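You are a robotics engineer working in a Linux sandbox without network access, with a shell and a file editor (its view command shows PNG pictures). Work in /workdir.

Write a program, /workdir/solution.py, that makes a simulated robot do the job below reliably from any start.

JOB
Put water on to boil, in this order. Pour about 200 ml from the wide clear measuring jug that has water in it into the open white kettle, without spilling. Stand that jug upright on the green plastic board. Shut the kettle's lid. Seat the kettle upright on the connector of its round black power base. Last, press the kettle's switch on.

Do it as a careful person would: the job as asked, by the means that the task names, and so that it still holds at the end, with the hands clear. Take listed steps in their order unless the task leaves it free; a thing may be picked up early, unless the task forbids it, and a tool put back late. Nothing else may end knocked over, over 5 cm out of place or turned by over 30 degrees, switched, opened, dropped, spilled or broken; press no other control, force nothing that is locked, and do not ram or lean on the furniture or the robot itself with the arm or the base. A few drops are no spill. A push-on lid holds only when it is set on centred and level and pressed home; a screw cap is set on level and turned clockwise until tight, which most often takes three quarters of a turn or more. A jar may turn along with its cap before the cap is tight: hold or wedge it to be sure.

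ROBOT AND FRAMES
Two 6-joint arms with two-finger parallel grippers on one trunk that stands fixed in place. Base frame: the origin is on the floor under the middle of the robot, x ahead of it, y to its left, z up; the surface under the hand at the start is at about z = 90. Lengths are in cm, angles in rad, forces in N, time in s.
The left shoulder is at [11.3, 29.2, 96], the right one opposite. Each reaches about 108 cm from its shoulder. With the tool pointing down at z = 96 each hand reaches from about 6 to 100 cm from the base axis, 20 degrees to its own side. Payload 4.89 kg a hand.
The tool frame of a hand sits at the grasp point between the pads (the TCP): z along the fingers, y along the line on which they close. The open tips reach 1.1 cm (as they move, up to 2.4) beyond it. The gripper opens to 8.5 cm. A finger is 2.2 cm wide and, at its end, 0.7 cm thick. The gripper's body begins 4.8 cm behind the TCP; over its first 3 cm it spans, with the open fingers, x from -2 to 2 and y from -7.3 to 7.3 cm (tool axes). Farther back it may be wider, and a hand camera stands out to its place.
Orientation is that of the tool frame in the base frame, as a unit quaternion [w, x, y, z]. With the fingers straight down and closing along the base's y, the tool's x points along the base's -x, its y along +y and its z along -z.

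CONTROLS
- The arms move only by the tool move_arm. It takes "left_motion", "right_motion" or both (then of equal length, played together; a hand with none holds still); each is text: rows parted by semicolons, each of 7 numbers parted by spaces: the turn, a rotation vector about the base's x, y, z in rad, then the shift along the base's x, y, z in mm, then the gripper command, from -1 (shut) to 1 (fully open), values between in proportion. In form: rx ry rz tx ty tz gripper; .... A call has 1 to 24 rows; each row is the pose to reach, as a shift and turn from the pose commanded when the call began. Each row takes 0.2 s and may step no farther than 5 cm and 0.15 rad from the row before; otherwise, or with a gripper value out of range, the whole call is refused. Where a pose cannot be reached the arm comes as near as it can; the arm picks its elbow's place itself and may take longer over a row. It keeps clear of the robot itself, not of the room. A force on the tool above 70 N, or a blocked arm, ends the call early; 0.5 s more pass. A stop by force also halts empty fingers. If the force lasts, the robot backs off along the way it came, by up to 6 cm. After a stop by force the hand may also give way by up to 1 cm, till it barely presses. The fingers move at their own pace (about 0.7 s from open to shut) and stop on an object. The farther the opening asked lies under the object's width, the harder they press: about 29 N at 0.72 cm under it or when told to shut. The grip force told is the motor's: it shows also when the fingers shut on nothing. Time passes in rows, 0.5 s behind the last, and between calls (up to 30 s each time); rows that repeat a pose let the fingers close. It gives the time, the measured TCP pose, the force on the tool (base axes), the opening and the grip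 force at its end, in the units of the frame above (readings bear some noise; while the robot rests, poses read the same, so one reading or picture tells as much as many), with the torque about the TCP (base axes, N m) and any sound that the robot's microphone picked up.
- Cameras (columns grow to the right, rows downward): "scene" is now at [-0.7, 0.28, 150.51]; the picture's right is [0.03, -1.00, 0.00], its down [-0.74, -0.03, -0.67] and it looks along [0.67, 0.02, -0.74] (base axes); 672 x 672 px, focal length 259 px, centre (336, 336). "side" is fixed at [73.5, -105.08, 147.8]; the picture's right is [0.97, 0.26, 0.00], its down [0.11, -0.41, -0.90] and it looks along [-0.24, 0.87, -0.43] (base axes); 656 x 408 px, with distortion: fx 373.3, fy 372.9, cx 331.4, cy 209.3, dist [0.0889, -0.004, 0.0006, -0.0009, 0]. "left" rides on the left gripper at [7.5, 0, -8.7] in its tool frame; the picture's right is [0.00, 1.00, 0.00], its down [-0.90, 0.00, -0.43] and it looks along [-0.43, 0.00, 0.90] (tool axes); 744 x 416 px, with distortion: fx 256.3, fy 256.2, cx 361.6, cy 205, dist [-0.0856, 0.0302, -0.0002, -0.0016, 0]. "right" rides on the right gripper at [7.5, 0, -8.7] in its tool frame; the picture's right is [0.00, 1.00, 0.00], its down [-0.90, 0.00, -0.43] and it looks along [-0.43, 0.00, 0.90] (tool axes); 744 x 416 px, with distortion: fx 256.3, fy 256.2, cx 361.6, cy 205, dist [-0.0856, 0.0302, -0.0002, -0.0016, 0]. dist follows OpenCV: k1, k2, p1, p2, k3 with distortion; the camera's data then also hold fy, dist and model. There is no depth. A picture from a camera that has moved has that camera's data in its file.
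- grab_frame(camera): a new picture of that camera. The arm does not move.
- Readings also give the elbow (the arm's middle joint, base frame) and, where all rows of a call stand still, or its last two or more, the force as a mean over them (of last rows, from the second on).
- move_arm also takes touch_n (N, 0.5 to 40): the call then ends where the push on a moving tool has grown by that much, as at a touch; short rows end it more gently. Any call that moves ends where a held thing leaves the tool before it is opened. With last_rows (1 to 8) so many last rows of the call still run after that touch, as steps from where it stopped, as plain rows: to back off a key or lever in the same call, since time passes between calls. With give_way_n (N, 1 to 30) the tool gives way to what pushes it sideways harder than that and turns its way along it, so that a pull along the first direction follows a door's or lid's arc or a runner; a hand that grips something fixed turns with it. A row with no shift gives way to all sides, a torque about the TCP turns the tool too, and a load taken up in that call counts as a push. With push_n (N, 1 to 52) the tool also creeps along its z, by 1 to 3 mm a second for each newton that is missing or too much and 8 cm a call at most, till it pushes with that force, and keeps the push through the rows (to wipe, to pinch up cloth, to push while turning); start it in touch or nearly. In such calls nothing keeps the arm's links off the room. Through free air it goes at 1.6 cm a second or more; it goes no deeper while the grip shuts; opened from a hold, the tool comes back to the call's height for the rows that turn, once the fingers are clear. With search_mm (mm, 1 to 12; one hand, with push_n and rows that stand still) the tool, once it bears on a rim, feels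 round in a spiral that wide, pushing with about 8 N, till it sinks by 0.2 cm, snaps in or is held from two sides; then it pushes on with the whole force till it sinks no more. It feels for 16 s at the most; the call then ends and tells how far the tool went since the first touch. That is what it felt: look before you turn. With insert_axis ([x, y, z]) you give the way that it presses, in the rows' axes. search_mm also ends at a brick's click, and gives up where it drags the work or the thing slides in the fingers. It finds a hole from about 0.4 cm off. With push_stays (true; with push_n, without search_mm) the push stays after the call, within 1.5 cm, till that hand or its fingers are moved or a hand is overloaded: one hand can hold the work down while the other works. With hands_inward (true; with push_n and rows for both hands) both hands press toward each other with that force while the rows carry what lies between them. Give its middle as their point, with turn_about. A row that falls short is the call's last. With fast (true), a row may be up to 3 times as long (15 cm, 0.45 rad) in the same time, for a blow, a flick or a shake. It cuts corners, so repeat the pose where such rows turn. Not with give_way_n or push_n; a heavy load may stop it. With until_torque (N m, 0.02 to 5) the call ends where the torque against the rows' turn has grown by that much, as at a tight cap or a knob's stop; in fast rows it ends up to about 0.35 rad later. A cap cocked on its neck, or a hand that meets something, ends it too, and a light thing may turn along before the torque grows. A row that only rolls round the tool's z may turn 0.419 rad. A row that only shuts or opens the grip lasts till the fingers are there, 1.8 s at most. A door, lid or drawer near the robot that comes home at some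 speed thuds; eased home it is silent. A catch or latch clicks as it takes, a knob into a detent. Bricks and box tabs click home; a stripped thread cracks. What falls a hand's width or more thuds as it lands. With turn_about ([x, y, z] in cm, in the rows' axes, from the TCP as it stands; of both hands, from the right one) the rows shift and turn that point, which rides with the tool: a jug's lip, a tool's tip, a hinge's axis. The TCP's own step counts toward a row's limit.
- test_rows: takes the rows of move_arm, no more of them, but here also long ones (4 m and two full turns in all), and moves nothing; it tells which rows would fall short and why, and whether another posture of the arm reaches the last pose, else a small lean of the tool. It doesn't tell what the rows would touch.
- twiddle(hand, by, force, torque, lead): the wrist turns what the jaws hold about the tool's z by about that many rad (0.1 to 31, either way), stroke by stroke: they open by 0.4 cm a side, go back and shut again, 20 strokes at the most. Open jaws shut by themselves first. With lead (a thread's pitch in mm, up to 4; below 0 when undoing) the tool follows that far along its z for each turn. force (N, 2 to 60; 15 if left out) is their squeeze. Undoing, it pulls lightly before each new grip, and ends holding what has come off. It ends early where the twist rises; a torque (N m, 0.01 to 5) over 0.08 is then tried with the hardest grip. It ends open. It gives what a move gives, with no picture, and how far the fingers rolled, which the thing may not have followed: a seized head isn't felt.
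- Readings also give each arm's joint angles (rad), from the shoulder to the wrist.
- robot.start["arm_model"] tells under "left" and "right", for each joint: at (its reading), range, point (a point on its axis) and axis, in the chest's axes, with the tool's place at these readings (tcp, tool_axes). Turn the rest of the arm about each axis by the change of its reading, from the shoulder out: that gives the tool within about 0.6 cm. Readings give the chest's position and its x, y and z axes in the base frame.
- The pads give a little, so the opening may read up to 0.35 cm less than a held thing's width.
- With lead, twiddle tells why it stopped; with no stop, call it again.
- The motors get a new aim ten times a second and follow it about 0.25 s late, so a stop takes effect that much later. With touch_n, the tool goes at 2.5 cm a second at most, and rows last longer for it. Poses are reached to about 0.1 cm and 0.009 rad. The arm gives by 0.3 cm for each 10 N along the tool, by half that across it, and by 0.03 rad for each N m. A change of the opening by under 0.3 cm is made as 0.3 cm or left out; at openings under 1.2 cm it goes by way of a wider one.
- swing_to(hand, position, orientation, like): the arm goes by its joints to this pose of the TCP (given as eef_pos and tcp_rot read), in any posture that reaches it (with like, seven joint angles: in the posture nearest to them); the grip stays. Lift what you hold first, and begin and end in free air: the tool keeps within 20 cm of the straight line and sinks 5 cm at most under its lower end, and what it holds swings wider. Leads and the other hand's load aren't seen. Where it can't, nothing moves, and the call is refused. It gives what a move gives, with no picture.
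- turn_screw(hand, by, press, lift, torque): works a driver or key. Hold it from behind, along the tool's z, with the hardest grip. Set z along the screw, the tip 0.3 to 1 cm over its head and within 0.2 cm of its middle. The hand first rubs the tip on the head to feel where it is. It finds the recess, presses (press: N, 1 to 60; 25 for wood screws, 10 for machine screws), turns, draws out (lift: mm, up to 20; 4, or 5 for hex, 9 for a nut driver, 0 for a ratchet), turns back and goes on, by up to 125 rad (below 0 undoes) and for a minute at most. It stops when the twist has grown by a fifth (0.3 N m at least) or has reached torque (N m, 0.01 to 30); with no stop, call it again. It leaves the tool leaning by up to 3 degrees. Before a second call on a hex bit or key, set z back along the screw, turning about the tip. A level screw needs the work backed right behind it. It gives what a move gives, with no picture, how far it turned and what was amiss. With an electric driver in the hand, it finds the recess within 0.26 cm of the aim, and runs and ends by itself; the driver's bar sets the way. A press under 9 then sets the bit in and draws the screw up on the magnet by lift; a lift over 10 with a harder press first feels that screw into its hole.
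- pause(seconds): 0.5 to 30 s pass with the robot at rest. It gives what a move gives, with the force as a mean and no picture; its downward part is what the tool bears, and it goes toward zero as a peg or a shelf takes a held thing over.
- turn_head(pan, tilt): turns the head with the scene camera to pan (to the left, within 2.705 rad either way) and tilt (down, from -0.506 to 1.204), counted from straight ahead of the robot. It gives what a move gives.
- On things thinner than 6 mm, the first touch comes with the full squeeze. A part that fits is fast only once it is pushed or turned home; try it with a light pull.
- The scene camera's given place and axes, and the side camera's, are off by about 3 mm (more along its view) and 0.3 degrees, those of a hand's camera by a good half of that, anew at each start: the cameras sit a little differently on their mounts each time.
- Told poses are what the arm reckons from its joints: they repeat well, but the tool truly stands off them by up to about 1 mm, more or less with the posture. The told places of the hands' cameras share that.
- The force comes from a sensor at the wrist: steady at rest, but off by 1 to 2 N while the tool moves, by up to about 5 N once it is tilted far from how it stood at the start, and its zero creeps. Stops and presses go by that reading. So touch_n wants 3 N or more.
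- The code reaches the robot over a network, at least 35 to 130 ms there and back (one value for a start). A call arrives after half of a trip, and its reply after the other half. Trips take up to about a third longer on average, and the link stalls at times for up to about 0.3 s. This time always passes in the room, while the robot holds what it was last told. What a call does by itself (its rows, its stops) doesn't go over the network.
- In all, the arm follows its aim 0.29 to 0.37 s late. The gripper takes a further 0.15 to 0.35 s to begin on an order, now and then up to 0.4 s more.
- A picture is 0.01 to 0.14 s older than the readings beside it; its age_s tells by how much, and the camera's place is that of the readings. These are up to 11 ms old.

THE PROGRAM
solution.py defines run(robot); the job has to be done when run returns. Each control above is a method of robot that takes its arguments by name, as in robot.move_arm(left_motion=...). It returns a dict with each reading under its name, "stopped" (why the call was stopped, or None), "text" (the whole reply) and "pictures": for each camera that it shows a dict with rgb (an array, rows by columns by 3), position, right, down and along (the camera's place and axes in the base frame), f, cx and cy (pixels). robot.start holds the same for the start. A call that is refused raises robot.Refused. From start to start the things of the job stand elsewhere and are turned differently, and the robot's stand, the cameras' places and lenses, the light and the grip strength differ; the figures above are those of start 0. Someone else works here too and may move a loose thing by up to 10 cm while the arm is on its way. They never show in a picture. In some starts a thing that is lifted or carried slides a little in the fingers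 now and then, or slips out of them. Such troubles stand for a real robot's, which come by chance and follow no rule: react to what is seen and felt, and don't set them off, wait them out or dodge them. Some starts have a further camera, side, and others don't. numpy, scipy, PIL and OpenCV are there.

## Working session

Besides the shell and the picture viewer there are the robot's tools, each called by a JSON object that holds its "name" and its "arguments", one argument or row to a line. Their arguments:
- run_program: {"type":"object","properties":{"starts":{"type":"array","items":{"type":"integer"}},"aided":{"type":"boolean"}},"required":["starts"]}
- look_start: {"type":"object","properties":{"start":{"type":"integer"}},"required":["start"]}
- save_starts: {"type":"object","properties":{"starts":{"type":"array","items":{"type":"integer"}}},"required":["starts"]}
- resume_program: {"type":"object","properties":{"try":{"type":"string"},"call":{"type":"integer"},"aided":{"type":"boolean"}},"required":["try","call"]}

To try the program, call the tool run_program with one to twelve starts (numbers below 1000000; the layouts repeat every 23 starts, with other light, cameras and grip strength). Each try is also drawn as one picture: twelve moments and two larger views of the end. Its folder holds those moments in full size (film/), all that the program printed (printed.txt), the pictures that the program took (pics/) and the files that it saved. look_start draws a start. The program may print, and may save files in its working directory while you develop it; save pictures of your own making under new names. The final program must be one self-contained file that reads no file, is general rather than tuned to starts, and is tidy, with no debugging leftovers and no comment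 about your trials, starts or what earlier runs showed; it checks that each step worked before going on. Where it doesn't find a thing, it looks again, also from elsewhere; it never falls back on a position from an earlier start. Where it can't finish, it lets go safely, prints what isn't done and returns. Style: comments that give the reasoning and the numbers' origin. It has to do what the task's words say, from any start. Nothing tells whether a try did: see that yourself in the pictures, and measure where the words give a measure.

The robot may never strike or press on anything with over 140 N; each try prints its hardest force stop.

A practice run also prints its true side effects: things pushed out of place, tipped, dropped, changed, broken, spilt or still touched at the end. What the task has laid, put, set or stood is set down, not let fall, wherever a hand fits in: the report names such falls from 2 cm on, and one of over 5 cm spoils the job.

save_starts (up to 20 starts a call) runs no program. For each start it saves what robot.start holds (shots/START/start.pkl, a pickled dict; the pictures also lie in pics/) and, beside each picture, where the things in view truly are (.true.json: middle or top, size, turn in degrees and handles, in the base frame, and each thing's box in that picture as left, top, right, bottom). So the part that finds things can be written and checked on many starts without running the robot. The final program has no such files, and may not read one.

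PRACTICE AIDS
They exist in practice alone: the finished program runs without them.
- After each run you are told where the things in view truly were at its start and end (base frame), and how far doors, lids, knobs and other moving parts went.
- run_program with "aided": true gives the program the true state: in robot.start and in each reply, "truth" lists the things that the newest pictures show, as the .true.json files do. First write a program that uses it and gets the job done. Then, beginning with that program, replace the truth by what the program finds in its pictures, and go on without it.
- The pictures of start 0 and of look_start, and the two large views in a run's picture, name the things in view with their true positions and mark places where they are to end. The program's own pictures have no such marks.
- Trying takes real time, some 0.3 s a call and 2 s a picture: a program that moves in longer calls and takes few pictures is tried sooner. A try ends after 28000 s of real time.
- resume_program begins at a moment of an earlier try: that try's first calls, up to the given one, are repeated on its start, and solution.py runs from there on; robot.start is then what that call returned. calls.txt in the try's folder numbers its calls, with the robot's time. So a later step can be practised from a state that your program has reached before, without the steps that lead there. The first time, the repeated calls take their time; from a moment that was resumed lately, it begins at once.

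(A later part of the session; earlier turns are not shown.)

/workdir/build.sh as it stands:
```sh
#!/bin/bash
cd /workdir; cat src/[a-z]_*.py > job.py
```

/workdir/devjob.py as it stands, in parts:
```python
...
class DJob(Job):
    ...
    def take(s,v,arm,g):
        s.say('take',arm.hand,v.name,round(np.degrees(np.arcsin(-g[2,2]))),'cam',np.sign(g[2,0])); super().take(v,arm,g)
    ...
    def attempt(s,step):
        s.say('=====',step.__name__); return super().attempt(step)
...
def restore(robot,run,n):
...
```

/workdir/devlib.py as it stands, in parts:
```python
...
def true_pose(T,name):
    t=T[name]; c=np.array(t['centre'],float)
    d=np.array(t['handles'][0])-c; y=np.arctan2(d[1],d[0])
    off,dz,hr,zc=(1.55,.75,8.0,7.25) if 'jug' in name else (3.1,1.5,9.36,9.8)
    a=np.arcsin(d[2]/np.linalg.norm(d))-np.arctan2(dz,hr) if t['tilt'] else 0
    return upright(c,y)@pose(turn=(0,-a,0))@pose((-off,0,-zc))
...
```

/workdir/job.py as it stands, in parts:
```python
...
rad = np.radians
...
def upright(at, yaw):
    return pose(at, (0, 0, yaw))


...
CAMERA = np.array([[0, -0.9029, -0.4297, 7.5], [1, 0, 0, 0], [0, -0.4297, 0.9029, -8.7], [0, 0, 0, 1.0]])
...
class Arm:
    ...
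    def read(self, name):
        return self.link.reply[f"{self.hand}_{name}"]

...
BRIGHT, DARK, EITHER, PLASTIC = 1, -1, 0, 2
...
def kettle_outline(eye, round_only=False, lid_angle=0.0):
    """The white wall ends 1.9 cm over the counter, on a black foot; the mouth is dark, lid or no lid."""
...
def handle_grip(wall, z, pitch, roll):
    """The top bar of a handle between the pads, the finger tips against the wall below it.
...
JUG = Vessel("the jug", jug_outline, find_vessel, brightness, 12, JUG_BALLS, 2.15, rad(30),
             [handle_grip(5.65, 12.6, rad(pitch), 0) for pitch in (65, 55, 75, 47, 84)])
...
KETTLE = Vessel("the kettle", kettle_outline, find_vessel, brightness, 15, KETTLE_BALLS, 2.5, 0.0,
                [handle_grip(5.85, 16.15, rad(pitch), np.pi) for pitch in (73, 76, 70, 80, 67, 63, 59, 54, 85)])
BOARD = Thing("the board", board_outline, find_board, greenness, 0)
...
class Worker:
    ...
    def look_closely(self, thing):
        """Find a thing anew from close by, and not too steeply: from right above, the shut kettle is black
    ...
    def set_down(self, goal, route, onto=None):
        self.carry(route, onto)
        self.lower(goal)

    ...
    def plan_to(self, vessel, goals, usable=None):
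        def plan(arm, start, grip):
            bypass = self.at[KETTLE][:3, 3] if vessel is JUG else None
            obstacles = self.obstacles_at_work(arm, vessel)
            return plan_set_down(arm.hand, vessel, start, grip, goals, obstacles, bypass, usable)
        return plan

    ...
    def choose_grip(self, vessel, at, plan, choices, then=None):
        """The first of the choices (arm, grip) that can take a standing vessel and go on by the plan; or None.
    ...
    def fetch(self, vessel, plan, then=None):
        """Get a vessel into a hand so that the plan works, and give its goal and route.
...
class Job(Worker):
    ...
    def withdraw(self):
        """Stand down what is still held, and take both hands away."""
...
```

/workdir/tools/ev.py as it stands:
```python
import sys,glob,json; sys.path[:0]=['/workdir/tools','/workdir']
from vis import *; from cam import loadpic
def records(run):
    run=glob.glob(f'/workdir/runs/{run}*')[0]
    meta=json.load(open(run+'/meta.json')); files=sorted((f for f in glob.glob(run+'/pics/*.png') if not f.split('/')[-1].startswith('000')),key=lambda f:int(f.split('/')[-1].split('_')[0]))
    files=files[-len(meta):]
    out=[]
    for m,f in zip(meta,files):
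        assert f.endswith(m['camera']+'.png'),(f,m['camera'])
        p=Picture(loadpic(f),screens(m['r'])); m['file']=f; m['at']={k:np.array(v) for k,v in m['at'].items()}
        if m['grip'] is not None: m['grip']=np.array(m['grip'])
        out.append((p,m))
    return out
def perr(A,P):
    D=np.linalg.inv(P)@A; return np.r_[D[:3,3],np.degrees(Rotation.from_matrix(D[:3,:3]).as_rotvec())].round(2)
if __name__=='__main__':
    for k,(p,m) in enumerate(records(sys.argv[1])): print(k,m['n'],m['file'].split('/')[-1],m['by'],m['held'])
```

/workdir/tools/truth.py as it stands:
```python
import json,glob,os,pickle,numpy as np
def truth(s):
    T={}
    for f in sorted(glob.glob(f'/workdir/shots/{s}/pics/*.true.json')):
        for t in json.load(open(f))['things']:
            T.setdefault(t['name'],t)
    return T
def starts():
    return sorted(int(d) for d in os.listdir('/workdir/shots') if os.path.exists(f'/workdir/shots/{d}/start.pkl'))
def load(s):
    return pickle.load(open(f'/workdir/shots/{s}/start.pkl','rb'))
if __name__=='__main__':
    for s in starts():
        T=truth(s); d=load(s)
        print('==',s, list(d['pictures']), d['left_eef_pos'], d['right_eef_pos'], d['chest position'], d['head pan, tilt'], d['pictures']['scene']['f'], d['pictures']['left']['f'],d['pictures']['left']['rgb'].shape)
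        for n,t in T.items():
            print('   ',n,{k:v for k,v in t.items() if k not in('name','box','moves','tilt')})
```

View /workdir/viz/m1.png

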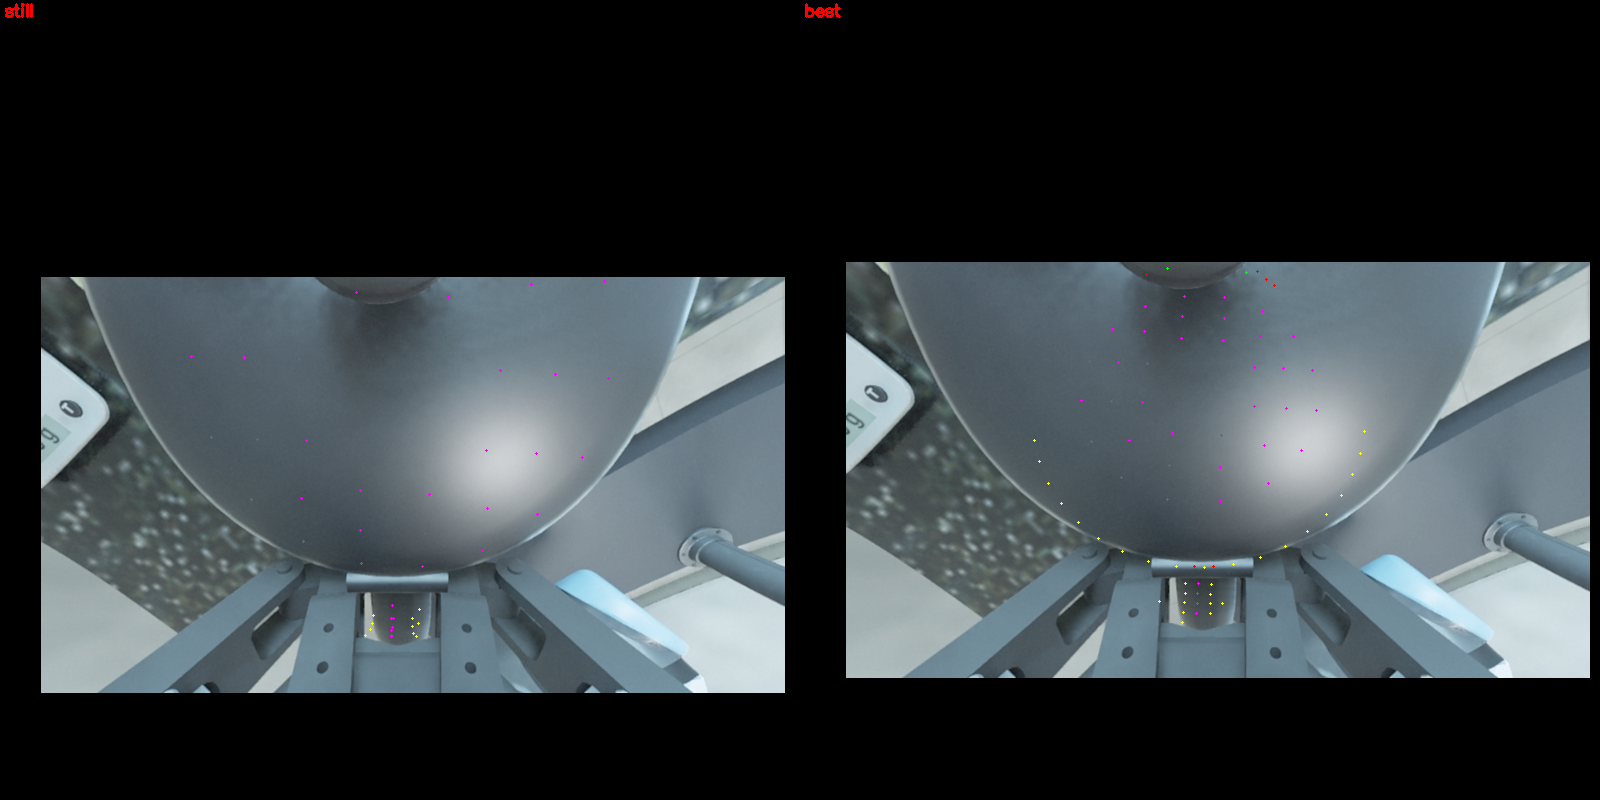

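```bash
cd /workdir/tools && cat > held2.py <<'EOF'
from ev import *
for pitch in (54,59,63,67,70,73,76,80,85):
    g=handle_grip(5.85,16.15,rad(pitch),0)
    eye=(g@CAMERA)[:3,3]
    rows=kettle_outline(eye)
    lidedge=(rows[:,6]==EITHER)&(abs(rows[:,7]-0.6)<1e-6)
    print(pitch,eye.round(1),len(rows),'lid edge',lidedge.sum(),'bright',(rows[:,6]==BRIGHT).sum())
EOF
python held2.py; grep -n "def lid_pose" -A8 ../job.py; grep -n "^def cone" -A12 ../job.py; cat mockjob.py | head -70
```

```text
54 [ 7.1  0.  27.6] 226 lid edge 22 bright 71
59 [ 6.   0.  27.5] 222 lid edge 20 bright 71
63 [ 5.1  0.  27.3] 168 lid edge 18 bright 27
67 [ 4.3  0.  27.1] 153 lid edge 20 bright 13
70 [ 3.6  0.  26.9] 151 lid edge 20 bright 15
73 [ 2.9  0.  26.7] 148 lid edge 20 bright 15
76 [ 2.3  0.  26.4] 137 lid edge 20 bright 15
80 [ 1.5  0.  26. ] 127 lid edge 16 bright 15
85 [ 0.4  0.  25.5] 93 lid edge 0 bright 15
412:def lid_pose(kettle, angle):
413-    """The frame in the middle of the lid's underside."""
414-    return kettle @ pose(HINGE, (0, angle, 0)) @ pose((-HINGE[0], 0, 0))
415-
416-
417-def kettle_obstacles(kettle, lid_angle):
418-    lid = lid_pose(kettle, lid_angle)
419-    return [cone(kettle, KETTLE_FOOT + 0.1, KETTLE_RADIUS, KETTLE_HEIGHT),
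420-            cone(lid @ pose((0, 0, -0.7)), 6.1, 6.1, 1.7), cone(lid, 2, 2, 2.9),
244:def cone(frame, foot_radius, top_radius, height):
245-    def distance(p):
246-        d = (p - frame[:3, 3]) @ frame[:3, :3]
247-        out = np.hypot(d[..., 0], d[..., 1]) - np.interp(d[..., 2], (0, height), (foot_radius, top_radius))
248-        over = np.abs(d[..., 2] - height / 2) - height / 2
249-        return np.hypot(np.maximum(out, 0), np.maximum(over, 0)) + np.minimum(np.maximum(out, over), 0)
250-    return distance
251-
252-
253-def cluster(centres, radii):
254-    def distance(p):
255-        squares = (p ** 2).sum(-1)[..., None] - 2 * p @ centres.T + (centres ** 2).sum(-1)
256-        return (np.sqrt(np.maximum(squares, 0)) - radii).min(-1)
"""Runs the whole logic on a kinematic stand-in with perfect sight."""
import sys,traceback,time; sys.path[:0]=['/workdir/tools','/workdir']
import job as J
from devlib import *
import truth as TR
def layout(s):
    T=TR.truth(s); b=T['plastic board']
    return true_pose(T,'measuring jug'),true_pose(T,'kettle'),np.r_[T['kettle base']['centre'][:2],90],upright((*b['centre'][:2],91.1),rad(b['yaw'])),true_corner(s)
def rnd(d):
    sh=np.r_[d.choice([-5,0,0,5],2),0]
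    while 1:
        j=np.array([d.uniform(39,53),d.uniform(-14,18),90]); k=np.array([d.uniform(42,54),d.uniform(14,54),90])
        if np.linalg.norm(j-k)>22: break
    return upright(j+sh,d.uniform(-np.pi,np.pi)),upright(k+sh,d.uniform(-np.pi,np.pi)),sh+[d.uniform(92,99),d.uniform(4,21),90],upright(sh+(d.uniform(44,49),d.uniform(-41,-34),91.1),rad(d.uniform(-100,-80))),sh+(110,84.2,90)
def real(d):
    c=np.r_[d.choice([105,110,110,115]),d.choice([79.2,84.2,84.2,89.2]),90]
    while 1:
        j=np.array([d.uniform(-71.5,-60),d.uniform(-95,-72),0]); k=np.array([d.uniform(-69.5,-58.5),d.uniform(-66,-36),0])
        if np.linalg.norm(j-k)>22: break
    return upright(j+c,d.uniform(-np.pi,np.pi)),upright(k+c,d.uniform(-np.pi,np.pi)),c+[d.uniform(-18.5,-10.5),d.uniform(-81,-62),0],upright(c+(d.uniform(-66.5,-61),d.uniform(-126,-118),1.1),rad(d.uniform(-100,-80))),c
def callers(): return [f.name for f in traceback.extract_stack()]
class Mock:
    class Refused(Exception): pass
    def __init__(s,start):
        s.start=TR.load(start); s.r={k:v for k,v in s.start.items() if k!='pictures'}; s.n=0; s.pics=0
        s.P={h:forward(h,np.delete(s.r[h+'_joint angles'],2)[None])[0][0] for h in('left','right')}; s.minx=99
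    def reply(s,dt):
        s.n+=1; s.r=dict(s.r); s.r.update(time=round(s.r['time']+dt,1),pictures={},stopped=None,text=''); return s.r
    def move_arm(s,left_motion=None,right_motion=None,**kw):
        h='left' if left_motion else 'right'; C=callers()
        rows=np.array([[float(x) for x in r.split()] for r in (left_motion or right_motion).split(';')]); assert len(rows)<=24
        P0=s.P[h]; path=[P0]
        for r in rows:
            T=pose(P0[:3,3]+r[3:6]/10,r[:3]); T[:3,:3]=T[:3,:3]@P0[:3,:3]; path.append(T)
        path=np.array(path); d,a=gap(path[:-1],path[1:]); assert d.max()<=5 and a.max()<=.15,(d.max(),a.max())
        stop=kw.get('touch_n') and 'lower' in C[-7:]
        if stop: path[-1]=shifted(path[-1],(path[0][2,3]-1.2-path[-1][2,3])*UP)
        q=inverse(h,path[-1])
        if q is None: print('MOCK: unreachable',path[-1][:3,3],C[-7:-3]); q=np.delete(s.r[h+'_joint angles'],2)[None]
        r=s.reply(.2*len(rows)+.5); s.P[h]=path[-1]; x,y,z,w=Rotation.from_matrix(path[-1][:3,:3]).as_quat()
        width=(rows[-1,6]+1)*4.25
        if width<1 and ('take' in C or s.job.held): width=2.2
        r.update({h+'_eef_pos':list(path[-1][:3,3]),h+'_tcp_rot':[w,x,y,z],h+'_joint angles':list(np.insert(q[0],2,0)),h+'_gripper_width':width})
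        if stop: r['stopped']='touch'
        return r
    def grab_frame(s,camera):
        r=s.reply(2); s.pics+=1; r['pictures']={camera:s.start['pictures'][camera]}; return r
    def pause(s,seconds):
        r=s.reply(seconds)
        if callers()[-4] in('shut_lid','press_switch'): r['text']='heard: click'
        return r
J.refine=lambda o,g,*a,**k:(g,.5)
J.evidence=lambda *a,**k:0
J.find_held=lambda o,e,*a:(e,.5)
class MJob(Job):
    def spot(s,thing,pictures,anywhere=False): return s.at.get(thing,s.true[thing])
    def take(s,v,arm,g): s.log.append(f'take {v.name[4:]} {arm.hand} {np.degrees(np.arcsin(-g[2,2])):.0f}{"^v"[int(g[2,0]<0)]}'); super().take(v,arm,g)
    def carry(s,route,onto=None): s.log.append(f'to {route[-1,0,3]:.0f},{route[-1,1,3]:.0f} y{np.degrees(yaw_of(route[-1]))%360:.0f} n{len(route)} z{route[:,2,3].max():.0f} x{route[:,0,3].min():.0f} hi{(route[:,2,2]<.99).sum()} lowtip{((route[:,2,2]<.97)&(route[:,2,3]<98)).sum()}'); super().carry(route,onto)
    def plan_poke(s,*a):
        r=super().plan_poke(*a)
        if r and 'begin_poke' in callers(): s.log.append(f'poke {r[1].hand} {r[0]:.0f}')
        return r
    def look_from(s,arm,*a):
        r=super().look_from(arm,*a)
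        if not r: s.log.append('noview '+arm.hand+' '+callers()[-3])
        return r
    def survey(s):
        for t in (KETTLE,JUG,BOARD): s.at[t]=s.true[t]
        s.park(s.right)
def test(start,l):
```

```bash
cd /workdir && grep -n "54, 85" src/*.py && sed -i 's/59, 54, 85)/59, 54)/' src/*.py && ./build.sh; sed -n 70,100p tools/mockjob.py; cd tools; export OMP_NUM_THREADS=1; (timeout 560 python mockjob.py r 1000 1030 > /tmp/m1.txt 2>&1 &  timeout 560 python mockjob.py r 1030 1060 > /tmp/m2.txt 2>&1; wait); cat /tmp/m1.txt /tmp/m2.txt | grep -c "kettle is on"; grep -i "not done" /tmp/m1.txt /tmp/m2.txt; tail -5 /tmp/m1.txt | cut -c1-300
```

```text
src/e_plans.py:42:                [handle_grip(5.85, 16.15, rad(pitch), np.pi) for pitch in (73, 76, 70, 80, 67, 63, 59, 54, 85)])
def test(start,l):
    m=Mock(start); j=m.job=MJob(m); j.log=[]
    j.true={JUG:l[0],KETTLE:l[1],BASE:pose(l[2]),BOARD:l[3]}; j.corner=l[4]
    J.shore_ratings=lambda jug,p:.3*np.exp(-((VOLUMES-(j.water or 260))/8)**2)
    J.Job=lambda r:j; J.print=lambda t:j.log.append(t) if not t.startswith(('Poured','The kettle is on')) else None
    J.TRIES=3; J.run(m); return '; '.join(j.log)[:900],m.n,m.pics,m.r['time']
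if __name__=='__main__':
    a=sys.argv[1:]
    L=[(i,0,(real if i>=1000 else rnd)(np.random.default_rng(i))) for i in range(int(a[1]),int(a[2]))] if a[:1]==['r'] else [(s,s,layout(s)) for s in (list(map(int,a)) or [s for s in TR.starts() if s<23 or s==28])]
    for n,s,l in L:
        t=time.time()
        try: o=test(s,l)
        except Exception: o=traceback.format_exc()
        print(n,np.round(l[0][:2,3]),round(np.degrees(yaw_of(l[0]))),np.round(l[1][:2,3]),round(np.degrees(yaw_of(l[1]))),o,round(time.time()-t),flush=True)
0
1001 [44. -6.] -108 [55. 20.] 47 ('take jug left 65^; to 47,1 y249 n9 z107 x44 hi4 lowtip0; to 49,-41 y135 n24 z107 x47 hi4 lowtip0; poke left 2; take kettle left 73v; to 51,20 y60 n6 z93 x51 hi0 lowtip0; take kettle left 70v; to 97,6 y170 n30 z104 x51 hi0 lowtip0; poke left 5', 138, 52, 321.1) 53
1002 [43.  6.] 20 [45. 28.] -113 ('take jug left 65^; to 62,40 y34 n25 z107 x43 hi18 lowtip0; to 46,-34 y45 n38 z107 x46 hi17 lowtip0; poke left 1; take kettle left 63v; to 92,19 y180 n29 z104 x45 hi0 lowtip0; poke left 55', 126, 51, 298.0) 25
1003 [41. -4.] 80 [48. 36.] -57 ('take jug left 65^; to 27,41 y167 n30 z107 x27 hi28 lowtip22; to 46,55 y60 n33 z107 x27 hi21 lowtip0; take jug left 65^; to 48,-41 y105 n52 z107 x30 hi9 lowtip0; poke left 1; take kettle left 63v; to 96,17 y210 n32 z104 x48 hi0 lowtip0; poke left 38', 157, 65, 365.3)
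1004 [ 40. -13.] 121 [45. 32.] -135 ('take jug left 65^; to 66,32 y1 n34 z107 x40 hi22 lowtip0; to 48,-42 y75 n39 z107 x48 hi13 lowtip0; poke left 1; take kettle left 67v; to 96,3 y190 n35 z104 x45 hi0 lowtip0; poke left 4', 130, 53, 319.0) 50
1005 [49. -9.] 172 [48. 38.] -122 ('take jug left 65^; to 67,47 y25 n49 z107 x49 hi39 lowtip0; to 45,-39 y60 n43 z107 x45 hi16 lowtip0; poke left 1; take kettle left 67v; to 95,12 y200 n34 z104 x48 hi0 lowtip0; poke left 14', 137, 57, 336.1) 41
```

```bash
cd /workdir; ps aux --sort=-%cpu | head -5 | cut -c1-150; cut -c1-420 /tmp/m1.txt /tmp/m2.txt | awk '{print $1, $NF}' | tr '\n' ';'; grep -c . /tmp/m1.txt /tmp/m2.txt
```

```text
USER       PID %CPU %MEM    VSZ   RSS TTY      STAT START   TIME COMMAND
agent    11211 25.0  0.1   7112  4236 ?        R    11:41   0:00 ps aux --sort=-%cpu
root     10842  1.0  0.0      0     0 ?        I    11:22   0:11 [kdamond.0]
root         1  0.8  0.3  69296 14524 ?        S<Ll Dec26   8:38 /process_api --firecracker-init --addr 0.0.0.0:2024 --max-ws-buffer-size 32768 --bloc
1000 84;1001 53;1002 25;1003 282;1004 50;1005 41;1030 142;1031 51;1032 35;1033 20;1034 155;1035 29;1036 55;1037 23;1038 21;1039 22;/tmp/m1.txt:6
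/tmp/m2.txt:10
```

```bash
cd /workdir && cat > solution.py <<'EOF'
import sys; sys.path.insert(0,'/workdir')
from devjob import *
def run(robot):
    j=restore(robot,'032_start2322',91); j.left.opening=j.left.read('gripper_width')
    j.lid_angle=0.
    j.at[JUG]=true_pose(j.link.T,'measuring jug') if 'measuring jug' in j.link.T else j.at[JUG]
    j.attempt(lambda:j.look_closely(JUG))
    j.attempt(lambda:j.look_closely(KETTLE))
    at=j.at[KETTLE]
    choice=j.choose_grip(KETTLE,at,j.plan_to(KETTLE,[(0,upright((52,32,90),rad(y))) for y in (170,200,230)]),[(j.left,g) for g in KETTLE.grips])
    j.take(KETTLE,*choice)
    way=j.plan_to(KETTLE,[(0,upright((52,32,90),rad(y))) for y in (170,200,230)])(j.left,j.at[KETTLE],j.grip)
    j.set_down(*way[1:])
    KETTLE.grips[:]=KETTLE.grips[-1:]
    j.attempt(j.seat_kettle); j.attempt(j.press_switch); j.withdraw()
EOF
```

```text
(no output)
```

{"name": "resume_program", "arguments": {
  "try": "032_start2322",
  "call": 91,
  "aided": true
}}

```text
start 2322: the program crashed; ended at 250 s after 19 calls; force stops 0; side effects: kettle is still touched; picture: runs/036_start2322/film.png
truly, at the start (base frame, cm): measuring jug middle [44.9, -0.1, 97.2], turned 133.0 degrees; kettle middle [45.6, 41.2, 99.8], turned 128.0 degrees; plastic board middle [48.8, -36.0, 90.5], turned -90.0 degrees; kettle lid middle [44.2, 42.8, 115.6], turned to 81.8 degrees (shut 0.0, open 82.0); kettle base middle [96.8, 11.4, 91.1], turned -73.0 degrees; kettle switch middle [51.6, 49.0, 92.2], turned to 0.0 degrees (shut 0.0, open 14.0)
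truly, at the end (base frame, cm): measuring jug middle [47.3, -34.6, 98.3], turned 136.0 degrees; kettle middle [47.1, 36.8, 102.8], turned 149.0 degrees; plastic board middle [48.8, -36.0, 90.5], turned -90.0 degrees; kettle lid middle [49.6, 35.3, 112.9], turned to -0.0 degrees (shut 0.0, open 82.0); kettle base middle [96.8, 11.4, 91.1], turned -73.0 degrees; kettle switch middle [49.9, 46.3, 95.2], turned to 0.0 degrees (shut 0.0, open 14.0); dish cloth middle [69.5, 42.7, 90.4], its own corners [[60.0, 52.2, 90.3], [60.1, 33.3, 90.4], [79.0, 33.6, 90.3], [78.7, 51.9, 90.3]], 100% lying open; mug of coffee middle [69.0, 21.5, 94.7], turned -120.0 degrees; kitchen scale tare button middle [64.7, 62.0, 91.9], slid to -0.0 (shut 0.0, open 0.2); blender speed dial middle [83.7, 42.0, 98.5], turned to 0.0 degrees (shut 0.0, open 120.0); dial middle [81.0, 26.0, 94.8], turned to 0.0 degrees (shut 0.0, open 355.0); kitchen timer middle [81.0, 26.0, 91.7], turned -90.0 degrees
truly, parts that move: kettle lid turns from 0 (shut) to 82 (open) degrees: 81.8 at the start, -0 to 81.8 on the way, -0 at the end; kettle switch turns from 0 (shut) to 14 (open) degrees: 0 at the start, 0 to 0 on the way, 0 at the end; kitchen scale tare button slides from 0 (shut) to 2 (open) mm: -0 at the start, -0 to -0 on the way, -0 at the end; blender speed dial turns from 0 (shut) to 120 (open) degrees: 0 at the start, 0 to 0 on the way, 0 at the end; dial turns from 0 (shut) to 355 (open) degrees: 0 at the start, 0 to 0 on the way, 0 at the end
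[91] t=214.4 ===== <lambda>
[94] t=219.3   spot jug look_closely/locate 2 [ 48.4 -35.5  91. ] y136 t0.0 err [ 0.13 -0.09  0.  ] [0.  0.  0.1] ev 48
[94] t=219.3 ===== <lambda>
[98] t=224.7   spot kettle look_closely/locate 2 [47.2 38.6 90. ] y129 t0.0 err [0.04 0.34 0.  ] [0.  0.  0.1] ev 49
[98] t=224.7 take left the kettle 73 cam -1.0
[102] t=235.2   spot kettle take/locate 1 [47.2 38.8 90. ] y129 t0.0 err [0.19 0.22 0.  ] [0.  0.  0.2] ev 17
[108] t=246.8   hold [47.2 38.7 92.9] y129 t0.3 err [ 0.14  0.11 -0.01] [-0.   0.3 -0.3] grip [ 7.63 16.25] 73.6 2.37
[108] t=246.8 carry to None [52. 32. 93.] 170 route 11 z 93.0
[110] t=249.6   hold [49.6 34.9 92.7] y150 t1.5 err [ 0.03  0.33 -0.31] [0.8 1.3 0.6] grip [ 7.37 16.72] 74.9 2.37
Traceback (most recent call last):
  File "solution.py", line 13, in run
    j.set_down(*way[1:])
    ~~~~~~~~~~^^^^^^^^^^
  File "/workdir/job.py", line 1311, in set_down
    self.carry(route, onto)
    ~~~~~~~~~~^^^^^^^^^^^^^
  File "/workdir/devjob.py", line 55, in carry
    s.say('carry to',onto and onto.name,route[-1][:3,3],round(np.degrees(yaw_of(route[-1]))),'route',len(route),'z',route[:,2,3].max().round()); super().carry(route,onto)
                                                                                                                                                 ~~~~~~~~~~~~~^^^^^^^^^^^^
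  File "/workdir/job.py", line 1301, in carry
    raise Upset(f"{self.held.name} has slid in the fingers")
job.Upset: the kettle has slid in the fingers
```

```bash
cd /workdir && cat > solution.py <<'EOF'
import sys; sys.path.insert(0,'/workdir')
from devjob import *
def run(robot):
    j=restore(robot,'032_start2322',91); j.left.opening=j.left.read('gripper_width')
    j.lid_angle=0.
    j.attempt(lambda:j.look_closely(JUG))
    plan=j.plan_to(KETTLE,[(0,upright((52,32,90),rad(y))) for y in (170,200,230)])
    j.attempt(lambda:j.set_down(*j.fetch(KETTLE,plan)))
    KETTLE.grips[:]=KETTLE.grips[-1:]
    j.attempt(j.seat_kettle); j.attempt(j.press_switch); j.withdraw()
EOF
```

```text
(no output)
```

{"name": "resume_program", "arguments": {
  "try": "032_start2322",
  "call": 91,
  "aided": true
}}

```text
start 2322: the program ran to its end; ended at 371 s after 66 calls; force stops 0; side effects: none; picture: runs/037_start2322/film.png
truly, at the start (base frame, cm): measuring jug middle [44.9, -0.1, 97.2], turned 133.0 degrees; kettle middle [45.6, 41.2, 99.8], turned 128.0 degrees; plastic board middle [48.8, -36.0, 90.5], turned -90.0 degrees; kettle lid middle [44.2, 42.8, 115.6], turned to 81.8 degrees (shut 0.0, open 82.0); kettle base middle [96.8, 11.4, 91.1], turned -73.0 degrees; kettle switch middle [51.6, 49.0, 92.2], turned to 0.0 degrees (shut 0.0, open 14.0)
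truly, at the end (base frame, cm): measuring jug middle [47.3, -34.6, 98.3], turned 136.0 degrees; kettle middle [93.8, 10.9, 101.4], turned -170.0 degrees; plastic board middle [48.8, -36.0, 90.5], turned -90.0 degrees; kettle lid middle [96.6, 11.3, 111.5], turned to -0.0 degrees (shut 0.0, open 82.0); kettle base middle [96.8, 11.4, 91.1], turned -73.0 degrees; kettle switch middle [89.8, 19.9, 92.9], turned to 14.0 degrees (shut 0.0, open 14.0)
truly, parts that move: kettle lid turns from 0 (shut) to 82 (open) degrees: 81.8 at the start, -0 to 81.8 on the way, -0 at the end; kettle switch turns from 0 (shut) to 14 (open) degrees: 0 at the start, 0 to 14 on the way, 14 at the end; kitchen scale tare button slides from 0 (shut) to 2 (open) mm: -0 at the start, -0 to -0 on the way, -0 at the end; blender speed dial turns from 0 (shut) to 120 (open) degrees: 0 at the start, 0 to 0 on the way, 0 at the end; dial turns from 0 (shut) to 355 (open) degrees: 0 at the start, 0 to 0 on the way, 0 at the end
 93.0
[110] t=248.6   hold [49.6 34.9 92.7] y149 t1.4 err [-0.01  0.4  -0.28] [0.9 1.8 0.3] grip [ 7.36 16.65] 74.7 2.32
[112] t=252.0   hold [52.  32.1 93. ] y170 t0.4 err [ 0.05  0.12 -0.28] [-0.3  1.7  0.5] grip [ 7.36 16.65] 74.6 2.32
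   [114] t=259.1 stopped in row 19 (left hand): the force on the tool changed by as muc [] [44.8, 33.51, 106.24] [-0.3, 0.0, -10.1]
[114] t=259.1 let go [52.2 31.9 89.7] y170 t0.9 err [ 0.16  0.3  -0.3 ] [ 0.3  0.9 -0.1] [-0.3, 0.0, -10.1]
[117] t=263.2   spot kettle lower/locate 1 [52.2 31.9 90. ] y170 t0.0 err [0.2  0.31 0.  ] [ 0.   0.  -0.1] ev 15
[117] t=263.2 ===== seat_kettle
[120] t=272.6   spot power base seat_kettle/locate 1 [97.2 11.3 89.9] y-0 t1.4 err [ 0.39 -0.09] ev 33
[124] t=282.2   spot power base look_at_base/locate 1 [96.7 11.1 89.8] y0 t0.4 err [-0.12 -0.31] ev 32
[127] t=292.6   spot kettle look_closely/locate 2 [52.6 32.4 90. ] y171 t0.0 err [-0.12 -0.21  0.  ] [0.  0.  1.3] ev 41
[127] t=292.6 take left the kettle 54 cam -1.0
[130] t=300.6   spot kettle take/locate 1 [52.2 31.9 90. ] y170 t0.0 err [0.21 0.35 0.  ] [ 0.   0.  -0.3] ev 19
[136] t=311.8   hold [51.9 31.6 92.4] y170 t0.6 err [-0.02  0.3  -0.33] [0.2 1.2 0.1] grip [ 8.06 16.68] 53.6 2.4
[136] t=311.8 carry to None [96.67 11.08 94.39] -170 route 32 z 104.0
[138] t=315.4   hold [ 53.5  29.7 104.6] y174 t0.2 err [-0.07  0.32 -0.39] [ 0.1  0.9 -0.2] grip [ 8.1  16.67] 53.5 2.4
[140] t=319.8   hold [ 65.7  14.8 104.4] y179 t0.2 err [-0.09  0.17 -0.31] [-0.1  1.1  0.6] grip [ 8.08 16.65] 53.4 2.4
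[142] t=324.1   hold [ 83.3  11.1 104.5] y-175 t0.1 err [-0.05  0.3  -0.31] [ 0.1  1.3 -0.1] grip [ 8.06 16.65] 53.3 2.4
[144] t=329.1   hold [96.7 11.  94.4] y-170 t0.1 err [ 0.   0.3 -0.3] [ 0.   1.3 -0. ] grip [ 8.02 16.64] 53.4 2.4
   [146] t=336.7 stopped in row 20 (left hand): the force on the tool changed by as muc [] [88.67, 9.92, 107.74] [1.1, -0.8, -9.2]
[146] t=336.7 let go [96.9 11.1 91.2] y-170 t1.0 err [ 0.01  0.25 -0.37] [0.2 1.  0.3] [1.1, -0.8, -9.2]
[149] t=341.9   spot kettle lower/locate 1 [96.8 11.1 91.3] y-170 t0.3 err [ 0.14  0.35 -0.33] [ 0.1  0.2 -0.3] ev 35
[149] t=341.9 ===== press_switch
[152] t=350.0   spot kettle press_switch/begin_poke 1 [96.8 11.3 91.2] y-169 t1.1 err [ 0.05  0.11 -0.39] [-0.3  1.1  0.3] ev 16
[152] t=350.0 poke left z [ 0.22 -0.26 -0.94] x [-0.61  0.72 -0.34]
   [154] t=361.1 stopped in row 19 (left hand): the force on the tool changed by as muc ['heard: click'] [89.59, 19.67, 95.7] [-0.4, -0.3, 1.3]
```

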